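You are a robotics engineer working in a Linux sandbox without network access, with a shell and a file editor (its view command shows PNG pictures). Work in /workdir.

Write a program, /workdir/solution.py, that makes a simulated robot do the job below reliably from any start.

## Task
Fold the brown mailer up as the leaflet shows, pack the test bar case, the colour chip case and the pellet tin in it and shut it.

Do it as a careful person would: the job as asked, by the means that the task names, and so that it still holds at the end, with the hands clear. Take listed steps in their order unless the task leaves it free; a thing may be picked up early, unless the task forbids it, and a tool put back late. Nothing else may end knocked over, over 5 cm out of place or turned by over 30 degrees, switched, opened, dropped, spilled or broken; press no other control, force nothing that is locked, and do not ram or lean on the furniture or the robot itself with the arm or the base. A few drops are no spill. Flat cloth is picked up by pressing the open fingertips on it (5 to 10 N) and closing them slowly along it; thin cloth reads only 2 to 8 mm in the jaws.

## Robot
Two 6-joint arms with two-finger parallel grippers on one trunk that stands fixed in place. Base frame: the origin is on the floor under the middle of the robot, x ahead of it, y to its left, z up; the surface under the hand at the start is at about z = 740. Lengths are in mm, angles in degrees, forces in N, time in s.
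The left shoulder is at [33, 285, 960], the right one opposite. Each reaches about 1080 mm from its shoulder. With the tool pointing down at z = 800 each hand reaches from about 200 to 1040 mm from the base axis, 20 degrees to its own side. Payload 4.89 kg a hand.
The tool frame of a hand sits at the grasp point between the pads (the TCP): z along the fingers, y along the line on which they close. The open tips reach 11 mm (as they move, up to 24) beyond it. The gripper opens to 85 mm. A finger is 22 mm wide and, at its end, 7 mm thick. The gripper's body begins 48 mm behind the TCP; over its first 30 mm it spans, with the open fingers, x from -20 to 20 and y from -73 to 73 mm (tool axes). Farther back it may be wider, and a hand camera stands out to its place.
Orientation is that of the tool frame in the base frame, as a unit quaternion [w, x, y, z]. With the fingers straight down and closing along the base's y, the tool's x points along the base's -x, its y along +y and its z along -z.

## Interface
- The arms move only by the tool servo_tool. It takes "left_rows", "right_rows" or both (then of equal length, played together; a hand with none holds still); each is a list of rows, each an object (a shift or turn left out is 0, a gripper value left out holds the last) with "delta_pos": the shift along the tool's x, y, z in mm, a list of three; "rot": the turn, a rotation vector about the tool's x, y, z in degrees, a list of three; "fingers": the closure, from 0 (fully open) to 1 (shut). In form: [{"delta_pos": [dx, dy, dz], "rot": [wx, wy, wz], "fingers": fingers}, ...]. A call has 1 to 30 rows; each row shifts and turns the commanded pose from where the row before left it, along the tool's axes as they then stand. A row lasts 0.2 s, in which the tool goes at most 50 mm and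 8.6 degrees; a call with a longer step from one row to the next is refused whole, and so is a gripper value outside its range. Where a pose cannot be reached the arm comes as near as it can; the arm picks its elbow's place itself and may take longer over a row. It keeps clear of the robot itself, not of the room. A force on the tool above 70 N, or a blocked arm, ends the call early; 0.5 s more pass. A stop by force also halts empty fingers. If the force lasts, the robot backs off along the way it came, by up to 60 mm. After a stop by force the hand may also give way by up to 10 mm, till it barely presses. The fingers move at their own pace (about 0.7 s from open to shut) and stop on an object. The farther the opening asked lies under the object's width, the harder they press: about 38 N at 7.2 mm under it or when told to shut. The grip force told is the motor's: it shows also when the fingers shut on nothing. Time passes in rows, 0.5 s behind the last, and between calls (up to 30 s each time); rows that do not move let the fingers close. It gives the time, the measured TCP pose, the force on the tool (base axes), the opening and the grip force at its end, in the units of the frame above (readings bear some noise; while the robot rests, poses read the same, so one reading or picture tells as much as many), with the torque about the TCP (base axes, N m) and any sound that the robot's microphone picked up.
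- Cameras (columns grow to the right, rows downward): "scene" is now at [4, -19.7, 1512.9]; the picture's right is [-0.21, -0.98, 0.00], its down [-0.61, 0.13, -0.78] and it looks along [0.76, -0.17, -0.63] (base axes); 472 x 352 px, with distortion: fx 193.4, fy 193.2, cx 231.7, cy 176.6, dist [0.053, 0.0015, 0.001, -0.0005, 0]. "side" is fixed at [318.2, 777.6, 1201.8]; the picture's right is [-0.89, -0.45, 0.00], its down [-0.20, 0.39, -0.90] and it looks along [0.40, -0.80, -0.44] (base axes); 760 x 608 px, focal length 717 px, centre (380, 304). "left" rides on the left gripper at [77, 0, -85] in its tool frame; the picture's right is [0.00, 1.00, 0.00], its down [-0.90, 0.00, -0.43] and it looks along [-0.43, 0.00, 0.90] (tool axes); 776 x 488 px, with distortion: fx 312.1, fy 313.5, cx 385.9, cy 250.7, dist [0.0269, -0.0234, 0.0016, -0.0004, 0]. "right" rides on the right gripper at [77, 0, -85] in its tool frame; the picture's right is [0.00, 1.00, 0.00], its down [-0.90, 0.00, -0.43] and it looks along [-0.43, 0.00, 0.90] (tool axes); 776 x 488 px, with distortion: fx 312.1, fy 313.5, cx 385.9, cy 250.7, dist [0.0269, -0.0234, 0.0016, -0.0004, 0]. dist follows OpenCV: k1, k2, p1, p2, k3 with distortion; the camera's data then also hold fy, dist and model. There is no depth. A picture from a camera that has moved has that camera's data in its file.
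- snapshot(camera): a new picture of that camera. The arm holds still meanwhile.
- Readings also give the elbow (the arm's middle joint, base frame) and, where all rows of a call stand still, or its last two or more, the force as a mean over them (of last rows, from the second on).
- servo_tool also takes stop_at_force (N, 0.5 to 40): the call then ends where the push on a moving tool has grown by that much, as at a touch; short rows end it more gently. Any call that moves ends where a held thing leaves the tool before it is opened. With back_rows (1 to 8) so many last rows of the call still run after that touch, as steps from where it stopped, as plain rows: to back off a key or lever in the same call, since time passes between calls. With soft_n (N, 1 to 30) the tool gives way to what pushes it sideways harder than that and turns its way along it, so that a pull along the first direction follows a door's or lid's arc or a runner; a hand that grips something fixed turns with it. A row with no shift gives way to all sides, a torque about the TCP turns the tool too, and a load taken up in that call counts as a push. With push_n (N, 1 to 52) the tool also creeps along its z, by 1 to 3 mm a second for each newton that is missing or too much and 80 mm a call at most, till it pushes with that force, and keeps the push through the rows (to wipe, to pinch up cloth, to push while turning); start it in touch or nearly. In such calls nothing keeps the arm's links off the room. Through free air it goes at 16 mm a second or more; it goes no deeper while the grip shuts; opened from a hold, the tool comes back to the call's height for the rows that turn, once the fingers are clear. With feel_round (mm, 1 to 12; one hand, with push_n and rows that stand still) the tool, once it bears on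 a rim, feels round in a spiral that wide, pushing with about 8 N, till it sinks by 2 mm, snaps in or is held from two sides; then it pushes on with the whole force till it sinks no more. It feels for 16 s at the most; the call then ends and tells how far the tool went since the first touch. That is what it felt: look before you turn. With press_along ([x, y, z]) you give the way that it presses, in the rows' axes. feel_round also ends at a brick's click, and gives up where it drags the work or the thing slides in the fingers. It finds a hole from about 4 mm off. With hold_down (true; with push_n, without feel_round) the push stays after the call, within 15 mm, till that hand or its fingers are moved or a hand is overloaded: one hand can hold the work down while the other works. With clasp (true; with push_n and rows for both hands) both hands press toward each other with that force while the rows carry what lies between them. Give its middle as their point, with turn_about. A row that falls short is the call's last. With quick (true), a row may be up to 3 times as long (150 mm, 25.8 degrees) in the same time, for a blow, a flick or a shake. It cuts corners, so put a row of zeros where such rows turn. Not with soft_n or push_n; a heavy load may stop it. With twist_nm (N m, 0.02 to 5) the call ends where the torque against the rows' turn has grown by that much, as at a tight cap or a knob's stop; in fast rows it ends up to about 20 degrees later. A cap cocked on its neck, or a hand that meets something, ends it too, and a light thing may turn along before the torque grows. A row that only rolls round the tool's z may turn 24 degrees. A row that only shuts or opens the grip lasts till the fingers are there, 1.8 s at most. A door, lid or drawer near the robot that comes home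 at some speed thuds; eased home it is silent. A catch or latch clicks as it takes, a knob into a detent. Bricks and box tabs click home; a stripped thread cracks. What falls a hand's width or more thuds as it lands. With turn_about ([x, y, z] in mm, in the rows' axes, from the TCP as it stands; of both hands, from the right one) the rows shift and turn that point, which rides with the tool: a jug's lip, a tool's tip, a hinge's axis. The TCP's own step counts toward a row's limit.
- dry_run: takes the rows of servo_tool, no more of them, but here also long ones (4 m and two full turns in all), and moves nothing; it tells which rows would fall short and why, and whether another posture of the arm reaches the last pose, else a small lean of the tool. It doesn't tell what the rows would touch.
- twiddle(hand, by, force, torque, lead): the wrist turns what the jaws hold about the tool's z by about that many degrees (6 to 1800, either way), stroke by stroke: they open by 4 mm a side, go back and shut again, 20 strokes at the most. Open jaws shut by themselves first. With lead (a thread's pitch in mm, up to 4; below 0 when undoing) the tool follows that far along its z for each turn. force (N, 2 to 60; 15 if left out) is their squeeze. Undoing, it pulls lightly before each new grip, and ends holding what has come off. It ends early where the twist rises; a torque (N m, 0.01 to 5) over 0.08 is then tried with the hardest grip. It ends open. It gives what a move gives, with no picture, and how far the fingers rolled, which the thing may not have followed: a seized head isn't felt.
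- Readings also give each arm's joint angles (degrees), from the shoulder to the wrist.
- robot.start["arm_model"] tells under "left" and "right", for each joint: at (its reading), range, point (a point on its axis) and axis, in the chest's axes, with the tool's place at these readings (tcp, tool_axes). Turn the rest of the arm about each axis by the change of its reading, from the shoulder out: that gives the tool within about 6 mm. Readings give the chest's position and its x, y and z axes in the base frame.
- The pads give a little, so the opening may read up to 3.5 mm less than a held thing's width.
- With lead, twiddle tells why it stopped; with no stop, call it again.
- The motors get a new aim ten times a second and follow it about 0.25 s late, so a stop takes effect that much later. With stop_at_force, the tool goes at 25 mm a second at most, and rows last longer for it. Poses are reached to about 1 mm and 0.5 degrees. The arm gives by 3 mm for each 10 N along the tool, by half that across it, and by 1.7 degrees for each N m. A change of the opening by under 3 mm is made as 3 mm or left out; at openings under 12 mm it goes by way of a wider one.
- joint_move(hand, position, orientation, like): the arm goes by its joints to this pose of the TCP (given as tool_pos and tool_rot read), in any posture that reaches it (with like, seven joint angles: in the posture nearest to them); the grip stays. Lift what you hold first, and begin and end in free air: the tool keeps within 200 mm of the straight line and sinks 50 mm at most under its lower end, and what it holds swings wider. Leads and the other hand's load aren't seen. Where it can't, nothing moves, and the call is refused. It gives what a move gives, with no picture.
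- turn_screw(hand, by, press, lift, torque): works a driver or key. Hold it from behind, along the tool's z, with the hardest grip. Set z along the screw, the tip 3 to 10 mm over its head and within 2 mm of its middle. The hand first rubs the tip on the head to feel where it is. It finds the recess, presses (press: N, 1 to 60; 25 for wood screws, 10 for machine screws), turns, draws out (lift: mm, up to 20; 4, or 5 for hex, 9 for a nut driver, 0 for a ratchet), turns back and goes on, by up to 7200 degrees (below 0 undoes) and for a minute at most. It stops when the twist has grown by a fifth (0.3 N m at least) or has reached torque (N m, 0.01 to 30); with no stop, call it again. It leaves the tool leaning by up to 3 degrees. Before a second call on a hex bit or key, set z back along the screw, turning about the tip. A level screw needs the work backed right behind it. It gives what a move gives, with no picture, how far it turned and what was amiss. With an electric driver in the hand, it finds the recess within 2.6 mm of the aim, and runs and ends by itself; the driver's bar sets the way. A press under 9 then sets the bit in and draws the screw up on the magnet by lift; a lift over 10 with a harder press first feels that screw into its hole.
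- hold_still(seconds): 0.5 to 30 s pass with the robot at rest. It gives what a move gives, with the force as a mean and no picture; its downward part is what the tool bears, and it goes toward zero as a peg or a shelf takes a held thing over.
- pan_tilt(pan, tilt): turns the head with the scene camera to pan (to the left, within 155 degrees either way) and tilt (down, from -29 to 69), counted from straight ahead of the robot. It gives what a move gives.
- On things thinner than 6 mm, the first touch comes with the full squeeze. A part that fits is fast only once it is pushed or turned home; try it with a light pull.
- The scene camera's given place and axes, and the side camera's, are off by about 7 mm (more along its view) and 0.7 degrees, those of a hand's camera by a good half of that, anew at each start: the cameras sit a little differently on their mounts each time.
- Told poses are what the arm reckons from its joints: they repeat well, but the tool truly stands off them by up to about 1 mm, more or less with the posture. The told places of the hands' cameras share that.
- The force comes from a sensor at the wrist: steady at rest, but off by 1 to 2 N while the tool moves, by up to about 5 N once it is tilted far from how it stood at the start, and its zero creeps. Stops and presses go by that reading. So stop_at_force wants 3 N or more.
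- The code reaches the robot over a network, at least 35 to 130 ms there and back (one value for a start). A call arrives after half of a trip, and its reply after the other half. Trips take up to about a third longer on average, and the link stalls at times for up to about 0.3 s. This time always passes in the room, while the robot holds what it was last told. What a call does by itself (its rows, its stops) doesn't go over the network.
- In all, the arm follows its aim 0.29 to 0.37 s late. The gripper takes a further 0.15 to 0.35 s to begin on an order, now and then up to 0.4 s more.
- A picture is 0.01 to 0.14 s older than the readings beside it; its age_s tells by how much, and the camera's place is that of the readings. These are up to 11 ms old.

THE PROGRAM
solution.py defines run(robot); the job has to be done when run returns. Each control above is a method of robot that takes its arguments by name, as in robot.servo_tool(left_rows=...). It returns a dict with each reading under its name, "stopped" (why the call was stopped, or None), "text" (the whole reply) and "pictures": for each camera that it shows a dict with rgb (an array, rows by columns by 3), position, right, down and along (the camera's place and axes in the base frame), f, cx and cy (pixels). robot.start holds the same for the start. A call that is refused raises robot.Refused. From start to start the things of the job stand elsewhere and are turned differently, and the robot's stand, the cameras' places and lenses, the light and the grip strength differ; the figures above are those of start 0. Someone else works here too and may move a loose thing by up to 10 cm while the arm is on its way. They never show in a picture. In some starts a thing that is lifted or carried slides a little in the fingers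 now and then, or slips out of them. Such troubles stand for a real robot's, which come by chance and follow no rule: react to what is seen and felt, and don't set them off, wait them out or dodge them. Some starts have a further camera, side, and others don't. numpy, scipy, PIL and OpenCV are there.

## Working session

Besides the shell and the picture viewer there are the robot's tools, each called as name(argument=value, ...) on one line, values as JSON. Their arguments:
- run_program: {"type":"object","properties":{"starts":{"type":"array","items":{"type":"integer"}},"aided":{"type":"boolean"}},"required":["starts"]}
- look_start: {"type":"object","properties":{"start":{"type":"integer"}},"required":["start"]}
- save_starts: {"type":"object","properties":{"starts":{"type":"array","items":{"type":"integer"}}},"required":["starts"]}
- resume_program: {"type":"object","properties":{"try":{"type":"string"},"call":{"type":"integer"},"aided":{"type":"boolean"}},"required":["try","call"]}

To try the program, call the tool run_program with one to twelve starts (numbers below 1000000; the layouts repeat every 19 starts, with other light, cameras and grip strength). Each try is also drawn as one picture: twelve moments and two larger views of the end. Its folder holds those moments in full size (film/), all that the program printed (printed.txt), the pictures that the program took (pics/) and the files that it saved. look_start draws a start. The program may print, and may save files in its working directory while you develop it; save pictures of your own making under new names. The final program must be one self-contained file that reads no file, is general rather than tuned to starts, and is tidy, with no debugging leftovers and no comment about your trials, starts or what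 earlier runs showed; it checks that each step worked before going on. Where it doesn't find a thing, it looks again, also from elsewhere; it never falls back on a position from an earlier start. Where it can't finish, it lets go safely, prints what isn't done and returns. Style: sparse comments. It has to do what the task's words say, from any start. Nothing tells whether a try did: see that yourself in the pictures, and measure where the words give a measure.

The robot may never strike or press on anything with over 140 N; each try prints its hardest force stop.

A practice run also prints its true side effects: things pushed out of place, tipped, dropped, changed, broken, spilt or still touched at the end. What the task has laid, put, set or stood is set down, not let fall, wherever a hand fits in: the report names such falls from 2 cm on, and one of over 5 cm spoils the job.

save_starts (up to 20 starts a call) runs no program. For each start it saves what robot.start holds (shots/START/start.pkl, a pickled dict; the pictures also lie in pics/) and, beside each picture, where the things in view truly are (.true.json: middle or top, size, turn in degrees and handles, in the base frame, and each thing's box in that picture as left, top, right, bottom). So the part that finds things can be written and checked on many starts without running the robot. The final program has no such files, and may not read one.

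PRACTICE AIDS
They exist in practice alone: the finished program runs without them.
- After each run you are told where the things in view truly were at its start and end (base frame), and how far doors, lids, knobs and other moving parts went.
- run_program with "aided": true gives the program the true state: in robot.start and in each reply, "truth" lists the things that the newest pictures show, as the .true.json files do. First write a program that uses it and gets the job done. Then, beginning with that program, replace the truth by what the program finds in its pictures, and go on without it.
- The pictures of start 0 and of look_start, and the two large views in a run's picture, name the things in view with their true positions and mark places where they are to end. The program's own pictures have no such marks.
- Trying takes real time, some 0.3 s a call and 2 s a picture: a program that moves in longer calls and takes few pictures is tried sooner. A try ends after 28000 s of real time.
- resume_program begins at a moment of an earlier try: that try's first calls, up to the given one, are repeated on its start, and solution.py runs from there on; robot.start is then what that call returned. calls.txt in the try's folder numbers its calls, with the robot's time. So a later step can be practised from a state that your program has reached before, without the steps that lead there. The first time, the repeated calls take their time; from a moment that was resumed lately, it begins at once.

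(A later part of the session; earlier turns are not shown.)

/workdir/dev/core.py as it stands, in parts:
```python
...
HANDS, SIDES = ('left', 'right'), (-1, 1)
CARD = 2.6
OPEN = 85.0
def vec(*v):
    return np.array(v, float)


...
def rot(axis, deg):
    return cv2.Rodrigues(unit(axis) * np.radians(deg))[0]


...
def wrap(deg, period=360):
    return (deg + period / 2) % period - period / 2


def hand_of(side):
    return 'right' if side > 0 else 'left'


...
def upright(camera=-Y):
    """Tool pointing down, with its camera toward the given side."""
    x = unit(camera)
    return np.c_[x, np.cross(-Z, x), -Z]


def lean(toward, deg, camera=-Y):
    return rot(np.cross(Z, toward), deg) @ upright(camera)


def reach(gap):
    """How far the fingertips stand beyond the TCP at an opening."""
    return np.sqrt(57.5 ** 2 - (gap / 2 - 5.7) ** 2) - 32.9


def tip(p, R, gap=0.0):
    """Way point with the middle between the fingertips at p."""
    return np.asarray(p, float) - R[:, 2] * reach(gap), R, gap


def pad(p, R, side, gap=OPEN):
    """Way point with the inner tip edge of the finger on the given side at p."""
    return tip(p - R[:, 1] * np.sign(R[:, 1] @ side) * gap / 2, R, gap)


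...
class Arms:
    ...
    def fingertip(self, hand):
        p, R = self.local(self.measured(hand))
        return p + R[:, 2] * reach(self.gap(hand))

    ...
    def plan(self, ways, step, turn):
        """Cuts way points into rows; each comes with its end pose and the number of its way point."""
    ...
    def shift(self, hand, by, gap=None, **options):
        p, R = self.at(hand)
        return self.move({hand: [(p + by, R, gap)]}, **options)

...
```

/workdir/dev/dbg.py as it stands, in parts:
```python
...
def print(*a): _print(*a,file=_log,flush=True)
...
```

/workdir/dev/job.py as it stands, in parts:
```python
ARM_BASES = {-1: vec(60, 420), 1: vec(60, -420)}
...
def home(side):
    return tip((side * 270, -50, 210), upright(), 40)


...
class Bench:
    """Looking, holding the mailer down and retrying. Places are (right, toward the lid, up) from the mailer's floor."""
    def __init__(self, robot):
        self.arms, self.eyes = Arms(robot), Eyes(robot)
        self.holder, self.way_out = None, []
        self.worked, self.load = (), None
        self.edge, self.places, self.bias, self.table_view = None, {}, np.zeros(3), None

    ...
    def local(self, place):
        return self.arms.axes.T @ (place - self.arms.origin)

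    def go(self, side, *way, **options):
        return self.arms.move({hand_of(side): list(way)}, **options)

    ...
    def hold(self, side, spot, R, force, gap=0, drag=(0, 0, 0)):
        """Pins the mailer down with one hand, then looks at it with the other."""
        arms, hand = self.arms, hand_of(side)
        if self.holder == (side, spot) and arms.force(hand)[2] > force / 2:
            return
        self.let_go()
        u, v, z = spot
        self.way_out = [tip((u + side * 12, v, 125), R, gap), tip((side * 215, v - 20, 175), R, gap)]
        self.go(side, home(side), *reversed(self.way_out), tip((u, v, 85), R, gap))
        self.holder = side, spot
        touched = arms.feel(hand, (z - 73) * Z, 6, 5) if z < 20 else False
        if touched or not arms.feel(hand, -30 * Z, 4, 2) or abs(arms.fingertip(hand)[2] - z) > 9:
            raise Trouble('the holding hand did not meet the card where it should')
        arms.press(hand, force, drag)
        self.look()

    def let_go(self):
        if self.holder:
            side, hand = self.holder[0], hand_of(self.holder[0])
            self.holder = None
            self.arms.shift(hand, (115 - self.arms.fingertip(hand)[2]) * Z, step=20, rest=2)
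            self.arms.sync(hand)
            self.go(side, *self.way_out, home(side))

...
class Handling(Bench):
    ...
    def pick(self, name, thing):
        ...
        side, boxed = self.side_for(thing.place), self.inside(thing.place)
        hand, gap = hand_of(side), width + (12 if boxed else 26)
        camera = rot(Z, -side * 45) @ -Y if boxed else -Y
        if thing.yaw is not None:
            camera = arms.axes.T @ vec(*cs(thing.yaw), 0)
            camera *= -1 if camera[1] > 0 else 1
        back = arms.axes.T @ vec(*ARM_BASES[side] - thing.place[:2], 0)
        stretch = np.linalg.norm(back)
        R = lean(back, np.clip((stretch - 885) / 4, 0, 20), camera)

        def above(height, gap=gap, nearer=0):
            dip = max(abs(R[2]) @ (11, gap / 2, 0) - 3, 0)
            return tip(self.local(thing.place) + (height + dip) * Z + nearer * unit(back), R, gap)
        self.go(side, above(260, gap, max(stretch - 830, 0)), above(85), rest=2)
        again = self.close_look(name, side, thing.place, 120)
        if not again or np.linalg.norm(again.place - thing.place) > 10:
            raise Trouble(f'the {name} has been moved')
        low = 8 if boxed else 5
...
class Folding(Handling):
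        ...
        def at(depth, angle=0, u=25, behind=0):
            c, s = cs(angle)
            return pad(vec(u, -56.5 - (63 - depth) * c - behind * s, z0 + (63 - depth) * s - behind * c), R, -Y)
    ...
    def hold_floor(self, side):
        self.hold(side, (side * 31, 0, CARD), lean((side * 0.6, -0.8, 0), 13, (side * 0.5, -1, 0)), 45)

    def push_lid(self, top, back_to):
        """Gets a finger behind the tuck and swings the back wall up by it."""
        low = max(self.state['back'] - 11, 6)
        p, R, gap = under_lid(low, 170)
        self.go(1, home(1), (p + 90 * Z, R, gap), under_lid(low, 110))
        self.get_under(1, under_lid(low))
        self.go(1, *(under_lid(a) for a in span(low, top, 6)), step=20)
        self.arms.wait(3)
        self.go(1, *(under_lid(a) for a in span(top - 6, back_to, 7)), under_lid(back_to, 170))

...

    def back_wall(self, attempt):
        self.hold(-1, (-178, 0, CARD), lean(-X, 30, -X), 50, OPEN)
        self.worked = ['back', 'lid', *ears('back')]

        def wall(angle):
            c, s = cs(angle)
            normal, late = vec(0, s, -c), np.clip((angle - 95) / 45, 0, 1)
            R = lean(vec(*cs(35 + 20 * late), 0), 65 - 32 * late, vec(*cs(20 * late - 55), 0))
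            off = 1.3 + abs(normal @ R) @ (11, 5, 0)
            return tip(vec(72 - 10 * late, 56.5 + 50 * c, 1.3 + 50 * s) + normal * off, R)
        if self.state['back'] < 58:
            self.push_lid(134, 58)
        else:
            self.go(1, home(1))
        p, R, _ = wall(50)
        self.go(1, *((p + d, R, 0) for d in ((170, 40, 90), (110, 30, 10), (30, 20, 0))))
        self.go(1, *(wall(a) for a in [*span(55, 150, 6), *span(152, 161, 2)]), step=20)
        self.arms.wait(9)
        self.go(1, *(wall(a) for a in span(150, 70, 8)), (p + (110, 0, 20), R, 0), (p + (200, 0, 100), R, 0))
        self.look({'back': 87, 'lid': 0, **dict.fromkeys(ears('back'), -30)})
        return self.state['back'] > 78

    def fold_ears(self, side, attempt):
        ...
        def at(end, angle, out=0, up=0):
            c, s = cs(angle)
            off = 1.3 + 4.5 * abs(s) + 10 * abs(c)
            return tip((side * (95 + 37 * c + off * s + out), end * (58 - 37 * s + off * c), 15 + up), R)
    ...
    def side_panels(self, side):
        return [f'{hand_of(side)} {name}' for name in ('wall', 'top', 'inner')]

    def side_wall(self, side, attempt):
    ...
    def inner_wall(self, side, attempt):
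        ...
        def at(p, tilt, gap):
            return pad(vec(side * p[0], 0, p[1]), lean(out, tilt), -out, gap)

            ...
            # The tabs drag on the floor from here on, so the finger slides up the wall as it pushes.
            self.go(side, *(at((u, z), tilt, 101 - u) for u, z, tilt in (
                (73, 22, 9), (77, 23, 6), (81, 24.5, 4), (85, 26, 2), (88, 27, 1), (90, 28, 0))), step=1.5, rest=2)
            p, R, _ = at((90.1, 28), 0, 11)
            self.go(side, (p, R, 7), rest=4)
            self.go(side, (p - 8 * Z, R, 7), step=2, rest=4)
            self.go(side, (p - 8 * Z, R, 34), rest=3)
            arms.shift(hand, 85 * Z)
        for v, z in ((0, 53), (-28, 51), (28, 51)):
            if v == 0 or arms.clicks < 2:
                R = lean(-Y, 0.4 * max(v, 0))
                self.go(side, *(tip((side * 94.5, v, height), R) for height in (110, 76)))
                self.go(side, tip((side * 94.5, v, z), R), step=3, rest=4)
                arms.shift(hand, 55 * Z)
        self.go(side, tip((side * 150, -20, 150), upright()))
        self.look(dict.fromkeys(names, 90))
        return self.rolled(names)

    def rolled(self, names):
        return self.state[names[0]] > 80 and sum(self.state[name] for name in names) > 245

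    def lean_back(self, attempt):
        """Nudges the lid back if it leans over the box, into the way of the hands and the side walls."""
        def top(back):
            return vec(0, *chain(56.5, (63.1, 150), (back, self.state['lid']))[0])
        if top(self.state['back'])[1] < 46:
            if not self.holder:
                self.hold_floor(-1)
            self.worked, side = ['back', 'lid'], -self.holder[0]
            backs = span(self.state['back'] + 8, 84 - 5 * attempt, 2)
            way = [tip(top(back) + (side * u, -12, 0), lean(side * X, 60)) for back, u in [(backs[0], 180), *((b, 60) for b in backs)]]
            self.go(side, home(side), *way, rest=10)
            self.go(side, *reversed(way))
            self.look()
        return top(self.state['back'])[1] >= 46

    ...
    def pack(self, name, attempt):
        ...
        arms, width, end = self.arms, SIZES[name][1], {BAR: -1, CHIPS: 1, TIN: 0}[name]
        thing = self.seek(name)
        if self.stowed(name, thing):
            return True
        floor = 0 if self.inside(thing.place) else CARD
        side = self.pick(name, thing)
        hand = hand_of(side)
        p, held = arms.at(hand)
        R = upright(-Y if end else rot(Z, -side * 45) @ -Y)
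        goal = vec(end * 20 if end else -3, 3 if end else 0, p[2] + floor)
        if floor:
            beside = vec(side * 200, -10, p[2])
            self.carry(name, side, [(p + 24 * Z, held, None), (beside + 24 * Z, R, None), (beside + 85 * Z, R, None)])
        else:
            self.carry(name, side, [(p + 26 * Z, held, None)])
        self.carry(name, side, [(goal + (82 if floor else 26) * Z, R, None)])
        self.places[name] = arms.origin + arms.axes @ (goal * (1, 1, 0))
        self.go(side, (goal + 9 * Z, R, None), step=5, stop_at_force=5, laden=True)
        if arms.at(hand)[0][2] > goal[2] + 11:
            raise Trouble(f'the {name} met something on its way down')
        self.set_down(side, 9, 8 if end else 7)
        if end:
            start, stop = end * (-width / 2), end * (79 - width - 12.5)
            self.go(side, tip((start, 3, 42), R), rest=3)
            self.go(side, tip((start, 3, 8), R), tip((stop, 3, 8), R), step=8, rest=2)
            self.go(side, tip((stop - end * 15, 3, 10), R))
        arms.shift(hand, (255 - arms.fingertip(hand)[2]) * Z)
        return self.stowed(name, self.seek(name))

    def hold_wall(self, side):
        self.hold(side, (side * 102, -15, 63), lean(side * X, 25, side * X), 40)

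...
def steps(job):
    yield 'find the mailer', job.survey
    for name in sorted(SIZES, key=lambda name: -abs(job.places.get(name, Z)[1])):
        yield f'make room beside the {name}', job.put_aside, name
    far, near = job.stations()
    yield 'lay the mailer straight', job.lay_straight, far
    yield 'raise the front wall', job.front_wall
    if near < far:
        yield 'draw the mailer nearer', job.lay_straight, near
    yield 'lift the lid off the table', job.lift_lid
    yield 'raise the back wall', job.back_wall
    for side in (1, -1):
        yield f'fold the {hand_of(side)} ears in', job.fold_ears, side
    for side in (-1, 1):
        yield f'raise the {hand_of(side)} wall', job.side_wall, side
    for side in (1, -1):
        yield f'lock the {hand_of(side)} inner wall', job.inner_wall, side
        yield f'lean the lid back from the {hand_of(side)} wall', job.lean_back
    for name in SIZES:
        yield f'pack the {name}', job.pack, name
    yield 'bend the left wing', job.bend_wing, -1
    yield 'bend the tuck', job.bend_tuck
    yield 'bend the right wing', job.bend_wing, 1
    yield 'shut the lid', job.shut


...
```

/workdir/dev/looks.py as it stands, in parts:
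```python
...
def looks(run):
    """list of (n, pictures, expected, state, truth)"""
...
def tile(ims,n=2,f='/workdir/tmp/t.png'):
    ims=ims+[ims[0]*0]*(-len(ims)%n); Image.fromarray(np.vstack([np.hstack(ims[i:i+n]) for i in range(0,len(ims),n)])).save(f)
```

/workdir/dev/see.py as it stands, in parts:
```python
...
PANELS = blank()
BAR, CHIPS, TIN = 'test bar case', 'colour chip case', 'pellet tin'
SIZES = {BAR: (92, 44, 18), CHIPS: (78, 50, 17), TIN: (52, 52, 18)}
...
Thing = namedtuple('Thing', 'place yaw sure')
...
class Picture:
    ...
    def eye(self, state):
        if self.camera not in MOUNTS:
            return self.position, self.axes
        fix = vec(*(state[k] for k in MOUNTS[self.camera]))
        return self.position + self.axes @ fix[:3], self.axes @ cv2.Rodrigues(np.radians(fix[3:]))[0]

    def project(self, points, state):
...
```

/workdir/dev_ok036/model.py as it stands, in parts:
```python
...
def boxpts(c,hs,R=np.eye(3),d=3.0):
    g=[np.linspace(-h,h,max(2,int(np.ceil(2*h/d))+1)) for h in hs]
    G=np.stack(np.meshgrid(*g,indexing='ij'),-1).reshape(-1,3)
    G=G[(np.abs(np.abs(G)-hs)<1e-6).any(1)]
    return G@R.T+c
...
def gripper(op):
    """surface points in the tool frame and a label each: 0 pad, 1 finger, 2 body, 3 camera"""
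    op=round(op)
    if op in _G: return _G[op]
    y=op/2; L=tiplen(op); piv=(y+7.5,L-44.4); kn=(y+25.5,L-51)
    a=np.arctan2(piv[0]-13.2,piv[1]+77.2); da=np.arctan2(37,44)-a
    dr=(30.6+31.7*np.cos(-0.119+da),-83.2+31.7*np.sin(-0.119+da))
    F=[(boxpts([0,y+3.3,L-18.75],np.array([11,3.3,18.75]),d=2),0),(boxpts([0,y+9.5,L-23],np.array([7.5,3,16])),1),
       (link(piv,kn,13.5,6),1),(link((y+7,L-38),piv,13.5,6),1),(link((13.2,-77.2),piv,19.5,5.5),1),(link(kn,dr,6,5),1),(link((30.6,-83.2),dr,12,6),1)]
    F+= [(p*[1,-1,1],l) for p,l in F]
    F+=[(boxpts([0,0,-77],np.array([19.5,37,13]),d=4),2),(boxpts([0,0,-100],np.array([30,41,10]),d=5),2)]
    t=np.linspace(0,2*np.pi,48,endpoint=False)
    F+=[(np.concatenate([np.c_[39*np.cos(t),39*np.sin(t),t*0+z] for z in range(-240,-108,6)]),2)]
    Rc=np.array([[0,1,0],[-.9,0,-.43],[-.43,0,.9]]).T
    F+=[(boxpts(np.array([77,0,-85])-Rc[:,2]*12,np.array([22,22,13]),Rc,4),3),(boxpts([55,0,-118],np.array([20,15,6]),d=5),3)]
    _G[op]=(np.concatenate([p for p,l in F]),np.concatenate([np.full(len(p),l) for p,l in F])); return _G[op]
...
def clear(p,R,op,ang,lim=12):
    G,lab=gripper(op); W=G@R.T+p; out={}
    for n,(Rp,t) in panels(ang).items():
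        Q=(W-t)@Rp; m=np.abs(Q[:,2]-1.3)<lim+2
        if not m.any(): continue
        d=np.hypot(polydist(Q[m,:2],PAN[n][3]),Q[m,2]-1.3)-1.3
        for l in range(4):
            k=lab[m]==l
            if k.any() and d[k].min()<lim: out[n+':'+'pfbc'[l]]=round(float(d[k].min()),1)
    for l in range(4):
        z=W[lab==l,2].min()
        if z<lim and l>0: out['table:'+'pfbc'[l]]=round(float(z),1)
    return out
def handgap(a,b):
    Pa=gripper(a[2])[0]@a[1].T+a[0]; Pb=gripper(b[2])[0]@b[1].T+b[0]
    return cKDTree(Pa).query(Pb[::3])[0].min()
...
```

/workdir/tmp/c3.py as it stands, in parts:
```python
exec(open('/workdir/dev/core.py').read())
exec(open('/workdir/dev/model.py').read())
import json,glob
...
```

View /workdir/tmp/t.png

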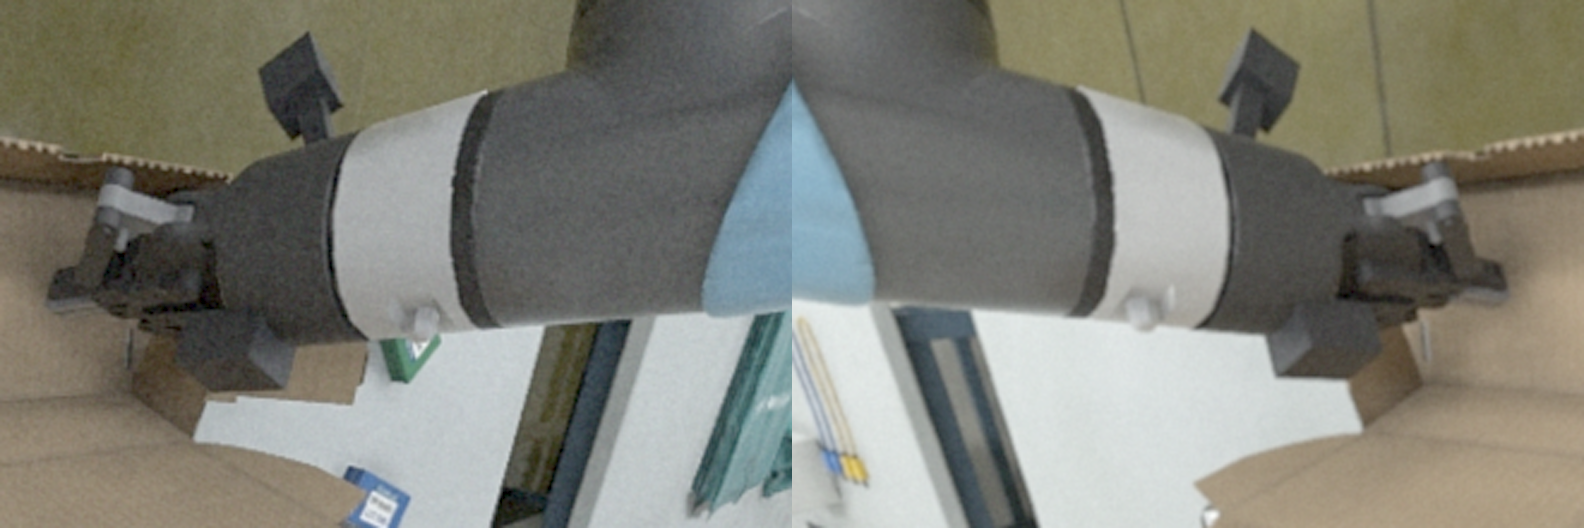

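```bash
cd /workdir && cat > tmp/b1.py <<'E'
exec(open('/workdir/dev/looks.py').read())
import itertools
def boxlines(im,p,st,P,R,c,hs,Rc,col,sc):
    C=np.array(list(itertools.product((-1,1),repeat=3)))
    W=((C*hs)@Rc.T+c)@R.T+P; px=(p.project(W,st)+.5)*sc
    for i in range(8):
        for j in range(i):
            if abs(C[i]-C[j]).sum()==2: cv2.line(im,tuple(np.int32(px[i])),tuple(np.int32(px[j])),col,1,cv2.LINE_AA)
Rc=np.array([[0,1,0],[-.9,0,-.43],[-.43,0,.9]]).T
out=[]
for run,ns in (('041_start12',(286,263)),('040_start12',None)):
  L=looks(run)
  if ns is None: print([(l['n'],l['P'][0].camera,len(l['P'])) for l in L]); ns=[l['n'] for l in L if len(l['P'])==1][0:1]+[l['n'] for l in L if len(l['P'])==1][-2:-1]
  for l in L:
    if l['n'] in ns:
        p,st=l['P'][0],l['st']; side=-1 if p.camera=='right' else 1
        if run.startswith('041'):
            P,R,_=tip((side*31,0,2.6),lean((side*.6,-.8,0),13,(side*.5,-1,0)))
        else: continue
        B=rot(Z,st['yaw']); P=vec(st['x'],st['y'],740)+B@P; R=B@R; sc=3
        im=cv2.resize(np.uint8(255*(p.rgb/255)**.6),None,fx=sc,fy=sc,interpolation=cv2.INTER_CUBIC)
        boxlines(im,p,st,P,R,vec(77,0,-85)-Rc[:,2]*12,vec(12,12,12),Rc,(255,0,0),sc)
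        M=np.diag([-1,1,1.])
        boxlines(im,p,st,P,R,M@(vec(77,0,-85)-Rc[:,2]*12),vec(12,12,12),M@Rc,(0,255,0),sc)
        boxlines(im,p,st,P,R,vec(-55,0,-100),vec(15,15,15),np.eye(3),(255,255,0),sc)
        for z in (-100,-140,-180):
            t=np.linspace(0,6.3,40); px=(p.project(np.c_[39*np.cos(t),39*np.sin(t),t*0+z]@R.T+P,st)+.5)*sc; cv2.polylines(im,[np.int32(px)],False,(0,255,255),1)
        x0=370 if side<0 else 140; out.append(im[20*sc:240*sc,x0*sc:(x0+260)*sc])
tile(out)
E
python3 tmp/b1.py
```

```text
[(165, 'right', 1), (177, 'right', 1), (184, 'right', 1), (192, 'right', 1), (203, 'right', 1), (211, 'right', 1), (220, 'right', 1), (228, 'left', 1), (237, 'left', 1), (252, 'left', 1), (260, 'right', 1), (275, 'right', 1), (291, 'right', 1), (299, 'left', 1), (314, 'left', 1), (319, 'left', 2), (342, 'left', 2), (366, 'left', 2), (389, 'left', 1), (395, 'left', 1), (402, 'right', 1), (410, 'right', 1), (416, 'right', 1), (430, 'left', 2)]
```

View /workdir/tmp/t.png

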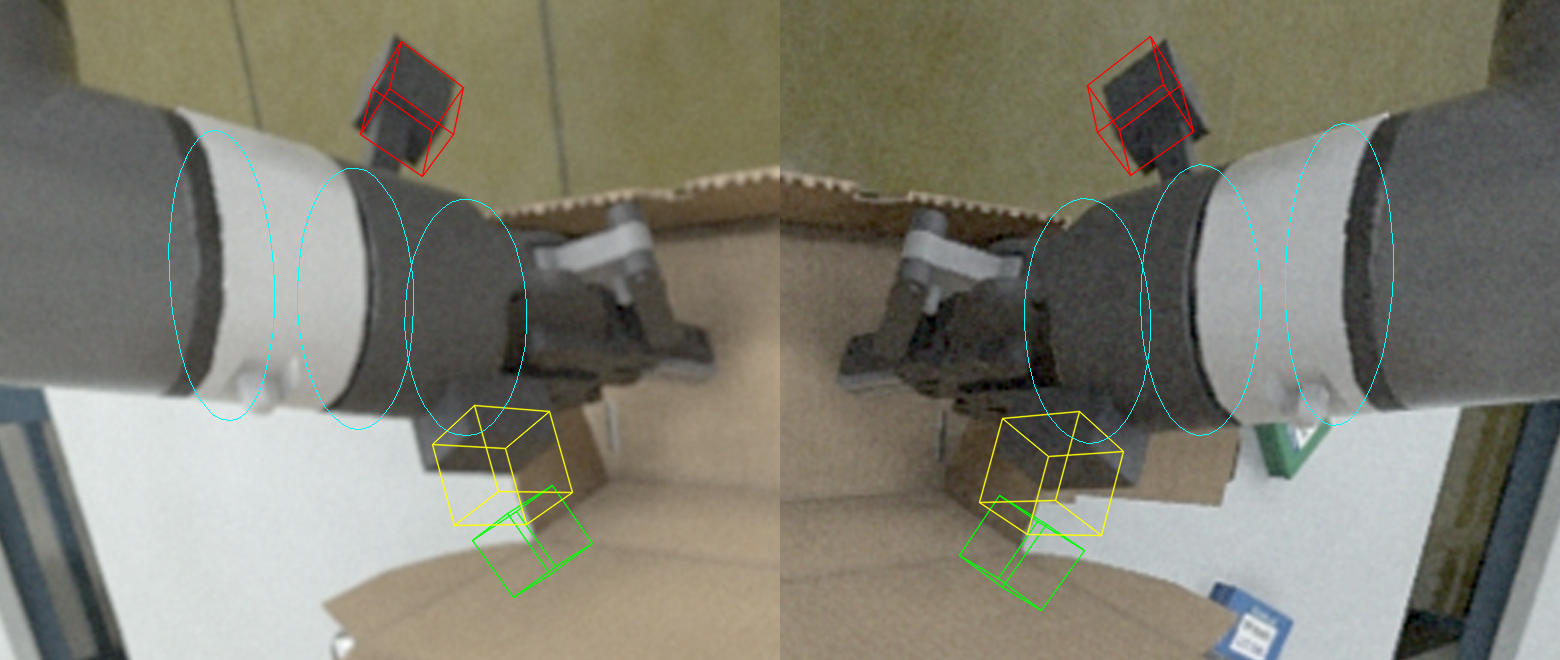

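```bash
cd /workdir && python3 - <<'E'
s=open('dev/model.py').read()
s=s.replace("""    F+=[(boxpts(np.array([77,0,-85])-Rc[:,2]*12,np.array([22,22,13]),Rc,4),3),(boxpts([55,0,-118],np.array([20,15,6]),d=5),3)]""",
"""    F+=[(boxpts(np.array([77,0,-85])-Rc[:,2]*14,np.array([14,14,14]),Rc,4),3),(boxpts([55,0,-104],np.array([20,8,6]),d=5),3)]
    F+=[(boxpts([-42,0,-105],np.array([15,16,16]),d=4),4)]""")
s=s.replace("for l in range(4):\n            k","for l in range(5):\n            k").replace("'pfbc'","'pfbcx'")
s=s.replace("np.c_[39*np.cos(t),39*np.sin(t),t*0+z]","np.c_[41*np.cos(t),41*np.sin(t),t*0+z]")
open('dev/model.py','w').write(s)
E
cat > dev/dry.py <<'E'
# offline: way points of the real steps against the panel model
import sys,types
src=''.join(open(f'/workdir/dev/{f}.py').read() for f in ('core','see','job')); exec(src)
M=types.ModuleType('m'); exec(open('/workdir/dev/model.py').read(),M.__dict__)
class FA(Arms):
    def __init__(s):
        s.origin,s.axes=np.zeros(3),np.eye(3); s.clicks=0; s.aim={hand_of(d):home(d)[:2] for d in SIDES}; s.g=dict.fromkeys(HANDS,40); s.rec=[]
    def wait(s,t): pass
    def sync(s,*h): pass
    def set_frame(s,*a): pass
    def measured(s,h): return s.aim[h]
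    def gap(s,h): return s.g[h]
    def force(s,h): return vec(0,0,0)
    def move(s,ways,step=40,turn=8,rest=0,laden=False,**o):
        for rows,now,i in s.plan(ways,6,5):
            for h in ways:
                if 'fingers' in rows[h]: s.g[h]=OPEN*(1-rows[h]['fingers'])
                s.rec.append((h,*now[h],s.g[h]))
            s.aim.update(now)
        return False
    def feel(s,h,by,*a,**k):
        if s.floor is None: s.shift(h,by*.5); return True
        t=s.fingertip(h); by=vec(*by); n=min(1,(t[2]-s.floor)/-by[2]); s.shift(h,by*n); return n<1
    def press(s,*a): pass
class FJ(Folding):
    def __init__(s,**st):
        s.arms=FA(); s.eyes=types.SimpleNamespace(state={**dict.fromkeys(PANELS,0.),'x':0,'y':0,'z':0,'yaw':0,**st}); s.holder=None; s.way_out=[]; s.places={}; s.load=None; s.arms.floor=None
    def look(s,e=None): pass
    def preload(s,side,at,*a): s.go(side,at(3)); return 3
    def floor_at(s,side,p,R,out): s.go(side,pad(p+50*Z,R,out),pad(p,R,out)); return 0
    def hold(s,side,spot,*a,**k):
        s.arms.floor=spot[2]; Bench.hold(s,side,spot,*a,**k); s.arms.floor=None
def check(tag,J,ang,keys=('lid','tuck','LW','RW'),lim=16,skip=''):
    o={}; hg=999; last={}
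    for n,(h,p,R,g) in enumerate(J.arms.rec):
        last[h]=(p,R,g)
        if len(last)==2 and n%3==0: hg=min(hg,M.handgap(*last.values()))
        for k,d in M.clear(p,R,g,ang,lim).items():
            a,b=k.split(':')
            if (keys is None or a in keys) and b not in skip and d<o.get(h[0]+'.'+k,(99,))[0]: o[h[0]+'.'+k]=(d,tuple(np.int32(p+R[:,2]*reach(g)).tolist()))
    print(tag,'hands',round(hg),{k:v for k,v in o.items()}); J.arms.rec=[]
E
cat > tmp/d1.py <<'E'
exec(open('/workdir/dev/dry.py').read())
for back,lid in ((88,0),(88,6)):
    print('== back',back,'lid',lid)
    A={'F':88,'B':back,'lid':lid}
    J=FJ(back=back,lid=lid); J.hold_floor(-1); J.let_go(); check('floor',J,A,('lid','tuck','LW','RW','F','B'))
    J.hold_floor(-1); J.arms.rec=J.arms.rec[-1:]; H=J.arms.rec[:]; J.hold_floor=lambda s:0
    J.fold_ears(1,0); check('ears',J,A)
    J.arms.rec=H[:]; J.side_wall(1,0); check('wall',J,A)
    J.arms.rec=H[:]; J.inner_wall(1,0); check('roll',J,A)
    J=FJ(back=back,lid=lid); J.hold_wall(-1); J.let_go(); check('holdwall',J,A)
E
OMP_NUM_THREADS=1 python3 tmp/d1.py
```

```text
== back 88 lid 0
floor hands 999 {}
ears hands 72 {'r.RW:f': (10.5, (69, 28, 15)), 'r.RW:b': (0.6, (69, 28, 15)), 'r.RW:x': (10.1, (69, 28, 15)), 'r.lid:f': (15.4, (69, 28, 15))}
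wall hands 12 {'r.tuck:x': (7.7, (33, 0, 133))}
roll hands 27 {'r.RW:x': (2.6, (84, 0, 20)), 'r.lid:x': (-0.7, (94, 27, 50)), 'r.tuck:x': (-0.5, (94, 27, 55))}
holdwall hands 999 {'l.LW:f': (12.9, (-101, -14, 63))}
== back 88 lid 6
floor hands 999 {'l.tuck:x': (9.2, (-37, 0, 107)), 'l.lid:x': (13.2, (-30, 0, 49))}
ears hands 72 {'r.RW:f': (8.2, (69, 28, 15)), 'r.RW:b': (-1.3, (74, 24, 15)), 'r.RW:x': (10.0, (69, 28, 15)), 'r.lid:f': (15.0, (69, 28, 15))}
wall hands 12 {'r.tuck:x': (4.6, (33, 0, 133))}
roll hands 27 {'r.RW:x': (-1.3, (86, 0, 41)), 'r.RW:b': (9.5, (92, 0, 25)), 'r.lid:x': (-1.3, (90, 0, 23)), 'r.lid:b': (9.6, (95, 0, 27)), 'r.tuck:x': (-1.3, (95, 0, 55)), 'r.tuck:b': (7.1, (94, 27, 71)), 'r.lid:p': (15.2, (94, 27, 110)), 'r.lid:f': (11.8, (94, 27, 110)), 'r.tuck:f': (14.2, (94, 27, 110)), 'r.RW:p': (15.2, (94, 27, 110)), 'r.RW:f': (11.8, (94, 27, 110))}
holdwall hands 999 {'l.LW:f': (4.0, (-101, -14, 68))}
```

```bash
cd /workdir && python3 - <<'E'
s=open('dev/job.py').read()
def rep(a,b,n=1):
    global s
    assert s.count(a)>=1,a
    s=s.replace(a,b)
# holder comes in along its own axis (sideways in v only)
rep("""        u, v, z = spot
        self.way_out = [tip((u + side * 12, v, 125), R, gap), tip((side * 215, v - 20, 175), R, gap)]
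        self.go(side, home(side), *reversed(self.way_out), tip((u, v, 85), R, gap))
""","""        u, v, z = spot
        v_high = v - (125 - z) * R[1, 2] / -R[2, 2]
        self.way_out = [tip((u + side * 12, v_high, 125), R, gap), tip((side * 215, v_high - 20, 175), R, gap)]
        self.go(side, home(side), *reversed(self.way_out), tip((u, v, 85), R, gap))
""")
open('tmp/job_try.py','w').write(s)
E
sed -n '/    def hold(self/,/    def withdraw/p' dev/job.py; grep -n "self.hold(" dev/job.py
```

```text
    def hold(self, side, spot, R, force, gap=0, drag=(0, 0, 0)):
        """Pins the mailer down with one hand, then looks at it with the other."""
        arms, hand = self.arms, hand_of(side)
        if self.holder == (side, spot) and arms.force(hand)[2] > force / 2:
            return
        self.let_go()
        u, v, z = spot
        self.way_out = [tip((u + side * 12, v, 125), R, gap), tip((side * 215, v - 20, 175), R, gap)]
        self.go(side, home(side), *reversed(self.way_out), tip((u, v, 85), R, gap))
        self.holder = side, spot
        touched = arms.feel(hand, (z - 73) * Z, 6, 5) if z < 20 else False
        if touched or not arms.feel(hand, -30 * Z, 4, 2) or abs(arms.fingertip(hand)[2] - z) > 9:
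            raise Trouble('the holding hand did not meet the card where it should')
        arms.press(hand, force, drag)
        self.look()

    def let_go(self):
        if self.holder:
            side, hand = self.holder[0], hand_of(self.holder[0])
            self.holder = None
            self.arms.shift(hand, (115 - self.arms.fingertip(hand)[2]) * Z, step=20, rest=2)
            self.arms.sync(hand)
            self.go(side, *self.way_out, home(side))

    def withdraw(self):
406:        self.hold(-1, (15, 34, CARD), lean(-X, 33, -X), 50, drag=-3 * Y)
431:        self.hold(side, (side * 31, 0, CARD), lean((side * 0.6, -0.8, 0), 13, (side * 0.5, -1, 0)), 45)
467:        self.hold(-1, (-178, 0, CARD), lean(-X, 30, -X), 50, OPEN)
643:        self.hold(side, (side * 102, -15, 63), lean(side * X, 25, side * X), 40)
```

```bash
cd /workdir && python3 - <<'E'
s=open('dev/job.py').read()
def rep(a,b):
    global s
    assert s.count(a)==1,(a,s.count(a))
    s=s.replace(a,b)
rep("""        u, v, z = spot
        self.way_out = [tip((u + side * 12, v, 125), R, gap), tip((side * 215, v - 20, 175), R, gap)]
        self.go(side, home(side), *reversed(self.way_out), tip((u, v, 85), R, gap))
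        self.holder = side, spot
        touched = arms.feel(hand, (z - 73) * Z, 6, 5) if z < 20 else False
        if touched or not arms.feel(hand, -30 * Z, 4, 2) or abs(arms.fingertip(hand)[2] - z) > 9:
""","""        z, self.up = spot[2], vec(0, R[1, 2] / R[2, 2], 1)
        high = spot + (125 - z) * self.up
        self.way_out = [tip(high + side * 12 * X, R, gap), tip((side * 215, high[1] - 20, 175), R, gap)]
        self.go(side, home(side), *reversed(self.way_out), tip(spot + (85 - z) * self.up, R, gap))
        self.holder = side, spot
        touched = arms.feel(hand, (z - 73) * self.up, 6, 5) if z < 20 else False
        if touched or not arms.feel(hand, -30 * self.up, 4, 2) or abs(arms.fingertip(hand)[2] - z) > 9:
""")
rep("(115 - self.arms.fingertip(hand)[2]) * Z, step=20","(115 - self.arms.fingertip(hand)[2]) * self.up, step=20")
rep("self.holder, self.way_out = None, []","self.holder, self.up, self.way_out = None, Z, []")
rep("""    def push_lid(self""","""    def hold_flap(self):
        self.hold(-1, (-178, 0, CARD), lean(-X, 30, -X), 50, OPEN)

    def push_lid(self""")
rep("""    def back_wall(self, attempt):
        self.hold(-1, (-178, 0, CARD), lean(-X, 30, -X), 50, OPEN)
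""","""    def back_wall(self, attempt):
        self.hold_flap()
""")
rep("""            if not self.holder:
                self.hold_floor(-1)
            self.worked, side""","""            if self.rolled(self.side_panels(1)):
                self.hold_wall(1)
            else:
                self.hold_flap()
            self.worked, side""")
rep("""    yield 'raise the back wall', job.back_wall
""","""    yield 'raise the back wall', job.back_wall
    yield 'lean the lid back from the floor', job.lean_back
""")
rep("return pad(vec(side * p[0], 0, p[1]), lean(out, tilt), -out, gap)","return pad(vec(side * p[0], -14, p[1]), lean(out, tilt), -out, gap)")
rep("""                R = lean(-Y, 0.4 * max(v, 0))
""","""                R = lean(-Y, max(8 + 0.4 * v, 0))
""")
open('dev/job.py','w').write(s)
E
sed -i 's/s.holder=None; s.way_out/s.up=Z; s.holder=None; s.way_out/' dev/dry.py
sed -i 's/((88,0),(88,6))/((89,0),(85,9),(91,7))/' tmp/d1.py; OMP_NUM_THREADS=1 python3 tmp/d1.py
```

```text
== back 89 lid 0
floor hands 999 {}
ears hands 72 {'r.RW:f': (9.2, (69, 28, 15)), 'r.RW:b': (-1.3, (69, 28, 15)), 'r.RW:x': (10.1, (69, 28, 15)), 'r.lid:f': (14.3, (69, 28, 15))}
wall hands 12 {'r.tuck:x': (5.1, (33, 0, 133))}
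roll hands 23 {'r.RW:x': (14.4, (84, -14, 24)), 'r.lid:x': (13.9, (94, 27, 51)), 'r.tuck:x': (13.7, (94, 27, 51))}
holdwall hands 999 {'l.LW:f': (10.4, (-101, -14, 63))}
== back 85 lid 9
floor hands 999 {}
ears hands 72 {'r.RW:f': (11.2, (69, 28, 15)), 'r.RW:b': (-1.2, (69, 28, 15)), 'r.RW:x': (9.9, (69, 28, 15))}
wall hands 12 {'r.tuck:x': (4.7, (33, 0, 133))}
roll hands 23 {'r.RW:x': (10.6, (90, -14, 23)), 'r.lid:x': (9.1, (94, 27, 51)), 'r.tuck:x': (5.0, (94, 27, 98))}
holdwall hands 999 {'l.LW:f': (7.3, (-101, -14, 68))}
== back 91 lid 7
floor hands 999 {'l.tuck:x': (10.8, (-31, -7, 43)), 'l.lid:x': (8.8, (-31, 0, 2))}
ears hands 72 {'l.lid:x': (8.8, (-31, 0, 2)), 'r.RW:f': (3.9, (69, 28, 15)), 'r.RW:b': (-1.3, (69, 28, 15)), 'r.lid:f': (11.1, (69, 28, 15)), 'r.RW:x': (11.3, (69, 28, 15))}
wall hands 12 {'l.lid:x': (8.8, (-31, 0, 2)), 'r.tuck:f': (13.1, (54, 0, 138)), 'r.tuck:b': (3.9, (33, 0, 133)), 'r.tuck:x': (4.9, (33, 0, 133))}
roll hands 23 {'l.lid:x': (8.8, (-31, 0, 2)), 'r.RW:x': (-1.3, (87, -14, 44)), 'r.lid:x': (-1.3, (94, -14, 26)), 'r.RW:b': (13.2, (95, -14, 24)), 'r.tuck:x': (-1.3, (95, -14, 55)), 'r.lid:b': (12.6, (95, -14, 27)), 'r.tuck:b': (8.0, (95, -14, 27)), 'r.lid:p': (8.7, (94, 27, 110)), 'r.lid:f': (8.1, (94, 27, 110)), 'r.tuck:f': (11.3, (94, 27, 110)), 'r.RW:p': (8.7, (94, 27, 110)), 'r.RW:f': (8.1, (94, 27, 110))}
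holdwall hands 999 {'l.LW:f': (-1.3, (-101, -14, 63))}
```

```bash
cd /workdir && python3 - <<'E'
s=open('dev/job.py').read()
def rep(a,b):
    global s
    assert s.count(a)==1,(a,s.count(a))
    s=s.replace(a,b)
rep("""        for v, z in ((0, 53), (-28, 51), (28, 51)):
            if v == 0 or arms.clicks < 2:
                R = lean(-Y, max(8 + 0.4 * v, 0))
""","""        for v, z, tilt in ((0, 54, 8), (-28, 51, 0), (28, 53, 19)):
            if v == 0 or arms.clicks < 2:
                R = lean(-Y, tilt)
""")
rep("""        R = lean(back, np.clip((stretch - 885) / 4, 0, 20), camera)
""","""        # Leaning toward its camera keeps the back of the hand off the open lid.
        R = lean(back, min((stretch - 885) / 4, 20), camera) if stretch > 905 else lean(camera, 10, camera)
""")
rep("""        R = upright(-Y if end else rot(Z, -side * 45) @ -Y)
        goal = vec(end * 20 if end else -3, 3 if end else 0, p[2] + floor)
""","""        turn = rot(Z, wrap((0 if end else -side * 45) - np.degrees(np.arctan2(-held[1, 1], -held[0, 1]))))
        spot = vec(end * 20, 3, floor) if end else vec(-3, 0, floor)
        R, goal = turn @ held, spot + turn @ (p - self.local(thing.place))
""")
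rep("""        self.places[name] = arms.origin + arms.axes @ (goal * (1, 1, 0))
""","""        self.places[name] = arms.origin + arms.axes @ (spot * (1, 1, 0))
""")
rep("""            start, stop = end * (-width / 2), end * (79 - width - 12.5)
""","""            start, stop, R = end * (-width / 2), end * (79 - width - 12.5), lean(-Y, 10)
""")
open('dev/job.py','w').write(s)
E
cat > tmp/d2.py <<'E'
exec(open('/workdir/dev/dry.py').read())
print(upright(-Y), lean(-Y,10).round(2))
B={n+k:x for n in 'LR' for k,x in (('FE',90),('BE',90),('O',90),('T',92),('I',87))}
for back,lid in ((89,0),(86,8)):
  A={'F':90,'B':back,'lid':lid,**B}
  for name,place,yaw in ((BAR,(330,40),60),(BAR,(-330,40),150),(CHIPS,(330,40),10),(TIN,(330,0),None),(TIN,(-330,0),None),(TIN,(0,5),None),(BAR,(-10,0),85)):
    J=FJ(back=back,lid=lid); t=Thing(vec(*place,0),yaw,True); n=[0]
    J.seek=lambda n:t; J.close_look=lambda *a:t; J.stowed=lambda *a:False; ARM_BASES={-1:vec(-420,-570),1:vec(420,-570)}
    g=J.arms.gap; J.arms.gap=lambda h:SIZES[name][1]
    J.pack(name,0); last=[r for r in J.arms.rec if abs(r[1][0])<60 and r[3]<SIZES[name][1]-5 and r[3]>20][-1]
    print('   held x',last[2][:,0].round(2),'tip',(last[1]+last[2][:,2]*reach(SIZES[name][1])).round(1))
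    check(f'{name[:4]} {place}',J,A,None,12)
E
OMP_NUM_THREADS=1 python3 tmp/d2.py | sed "s/'[lr].base:.': ([^)]*)),\?//g" | cut -c1-330
```

```text
[[-0. -1. -0.]
 [-1.  0. -0.]
 [-0.  0. -1.]] [[ 0.   -1.    0.  ]
 [-0.98  0.    0.17]
 [-0.17  0.   -0.98]]
   held x [ 0.   -0.98 -0.17] tip [-20.    3.    9.1]
test (330, 40) hands 999 {'r.table:f': (9.5, (330, 40, 3)),  }
   held x [-0.   -0.98 -0.17] tip [-20.    3.    9.1]
test (-330, 40) hands 999 {'l.table:f': (9.5, (-330, 40, 3)),  }
   held x [-0.   -0.98 -0.17] tip [20.   3.   9.1]
colo (330, 40) hands 999 {'r.table:f': (6.0, (330, 40, 0)),   'r.RT:f': (9.6, (20, 2, 16)), 'r.RI:f': (9.4, (20, 2, 10))}
   held x [-0.7  -0.7  -0.17] tip [-3.  -0.   9.1]
pell (330, 0) hands 999 {'r.table:f': (5.8, (330, 0, 0)), 'r.F:f': (-1.3, (-3, 0, 10)),   'r.B:f': (9.6, (-3, 0, 10)), 'r.lid:f': (9.7, (-3, 0, 16)), 'r.tuck:f': (11.6, (-3, 0, 127))}
   held x [ 0.7  -0.7  -0.17] tip [-3.  -0.   9.1]
pell (-330, 0) hands 999 {'l.table:f': (5.8, (-330, 0, 0)), 'l.F:f': (-1.3, (-2, 0, 10)),   'l.B:f': (9.6, (-2, 0, 10)), 'l.lid:f': (9.7, (-2, 0, 16)), 'l.tuck:f': (11.6, (-2, 0, 127))}
   held x [ 0.7  -0.7  -0.17] tip [-3.  -0.   9.5]
pell (0, 5) hands 999 {'l.tuck:f': (4.6, (0, 4, 125)), 'l.lid:f': (2.8, (0, 4, 19)), 'l.F:f': (-1.3, (-2, 0, 10)), 'l.B:f': (2.6, (0, 4, 8)),  }
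   held x [-0.   -0.98 -0.17] tip [-20.    3.    9.5]
test (-10, 0) hands 999 { }
   held x [ 0.   -0.98 -0.17] tip [-20.    3.    9.1]
test (330, 40) hands 999 {'r.table:f': (9.5, (330, 40, 3)), 'r.tuck:x': (8.8, (-7, 2, 104)),  }
   held x [-0.   -0.98 -0.17] tip [-20.    3.    9.1]
test (-330, 40) hands 999 {'l.table:f': (9.5, (-330, 40, 3)), 'l.tuck:x': (8.8, (-7, 2, 104)),  }
   held x [-0.   -0.98 -0.17] tip [20.   3.   9.1]
colo (330, 40) hands 999 {'r.table:f': (6.0, (330, 40, 0)), 'r.tuck:x': (8.8, (1, 3, 104)),   'r.RT:f': (9.6, (20, 2, 16)), 'r.RI:f': (9.4, (20, 2, 10))}
   held x [-0.7  -0.7  -0.17] tip [-3.  -0.   9.1]
pell (330, 0) hands 999 {'r.table:f': (5.8, (330, 0, 0)), 'r.tuck:f': (1.5, (-3, 0, 179)), 'r.lid:f': (5.6, (-3, 0, 121)), 'r.F:f': (-1.3, (-3, 0, 10)),   'r.tuck:x': (10.7, (-3, 0, 109)), 'r.tuck:b': (11.8, (-3, 0, 115))}
   held x [ 0.7  -0.7  -0.17] tip [-3.  -0.   9.1]
pell (-330, 0) hands 999 {'l.table:f': (5.8, (-330, 0, 0)), 'l.tuck:f': (1.5, (-2, 0, 179)), 'l.lid:f': (5.6, (-2, 0, 121)), 'l.F:f': (-1.3, (-2, 0, 10)),   'l.tuck:x': (10.7, (-2, 0, 109)), 'l.tuck:b': (11.8, (-2, 0, 115))}
   held x [ 0.7  -0.7  -0.17] tip [-3.  -0.   9.5]
pell (0, 5) hands 999 {'l.tuck:p': (8.2, (0, 4, 225)), 'l.tuck:f': (-1.2, (0, 4, 178)), 'l.lid:f': (-1.3, (0, 4, 120)), 'l.tuck:b': (6.7, (0, 4, 114)), 'l.tuck:x': (5.2, (0, 4, 114)), 'l.lid:b': (10.6, (0, 4, 63)), 'l.lid:x': (9.1, (0, 4, 58)), 'l.F:f': (-1.3, (-2, 0, 10)), 'l.B:f': (5.5, (0, 4, 8)),  }
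   held x [-0.   -0.98 -0.17] tip [-20.    3.    9.5]
test (-10, 0) hands 999 {'l.tuck:x': (8.8, (-7, 2, 104)),  }
```

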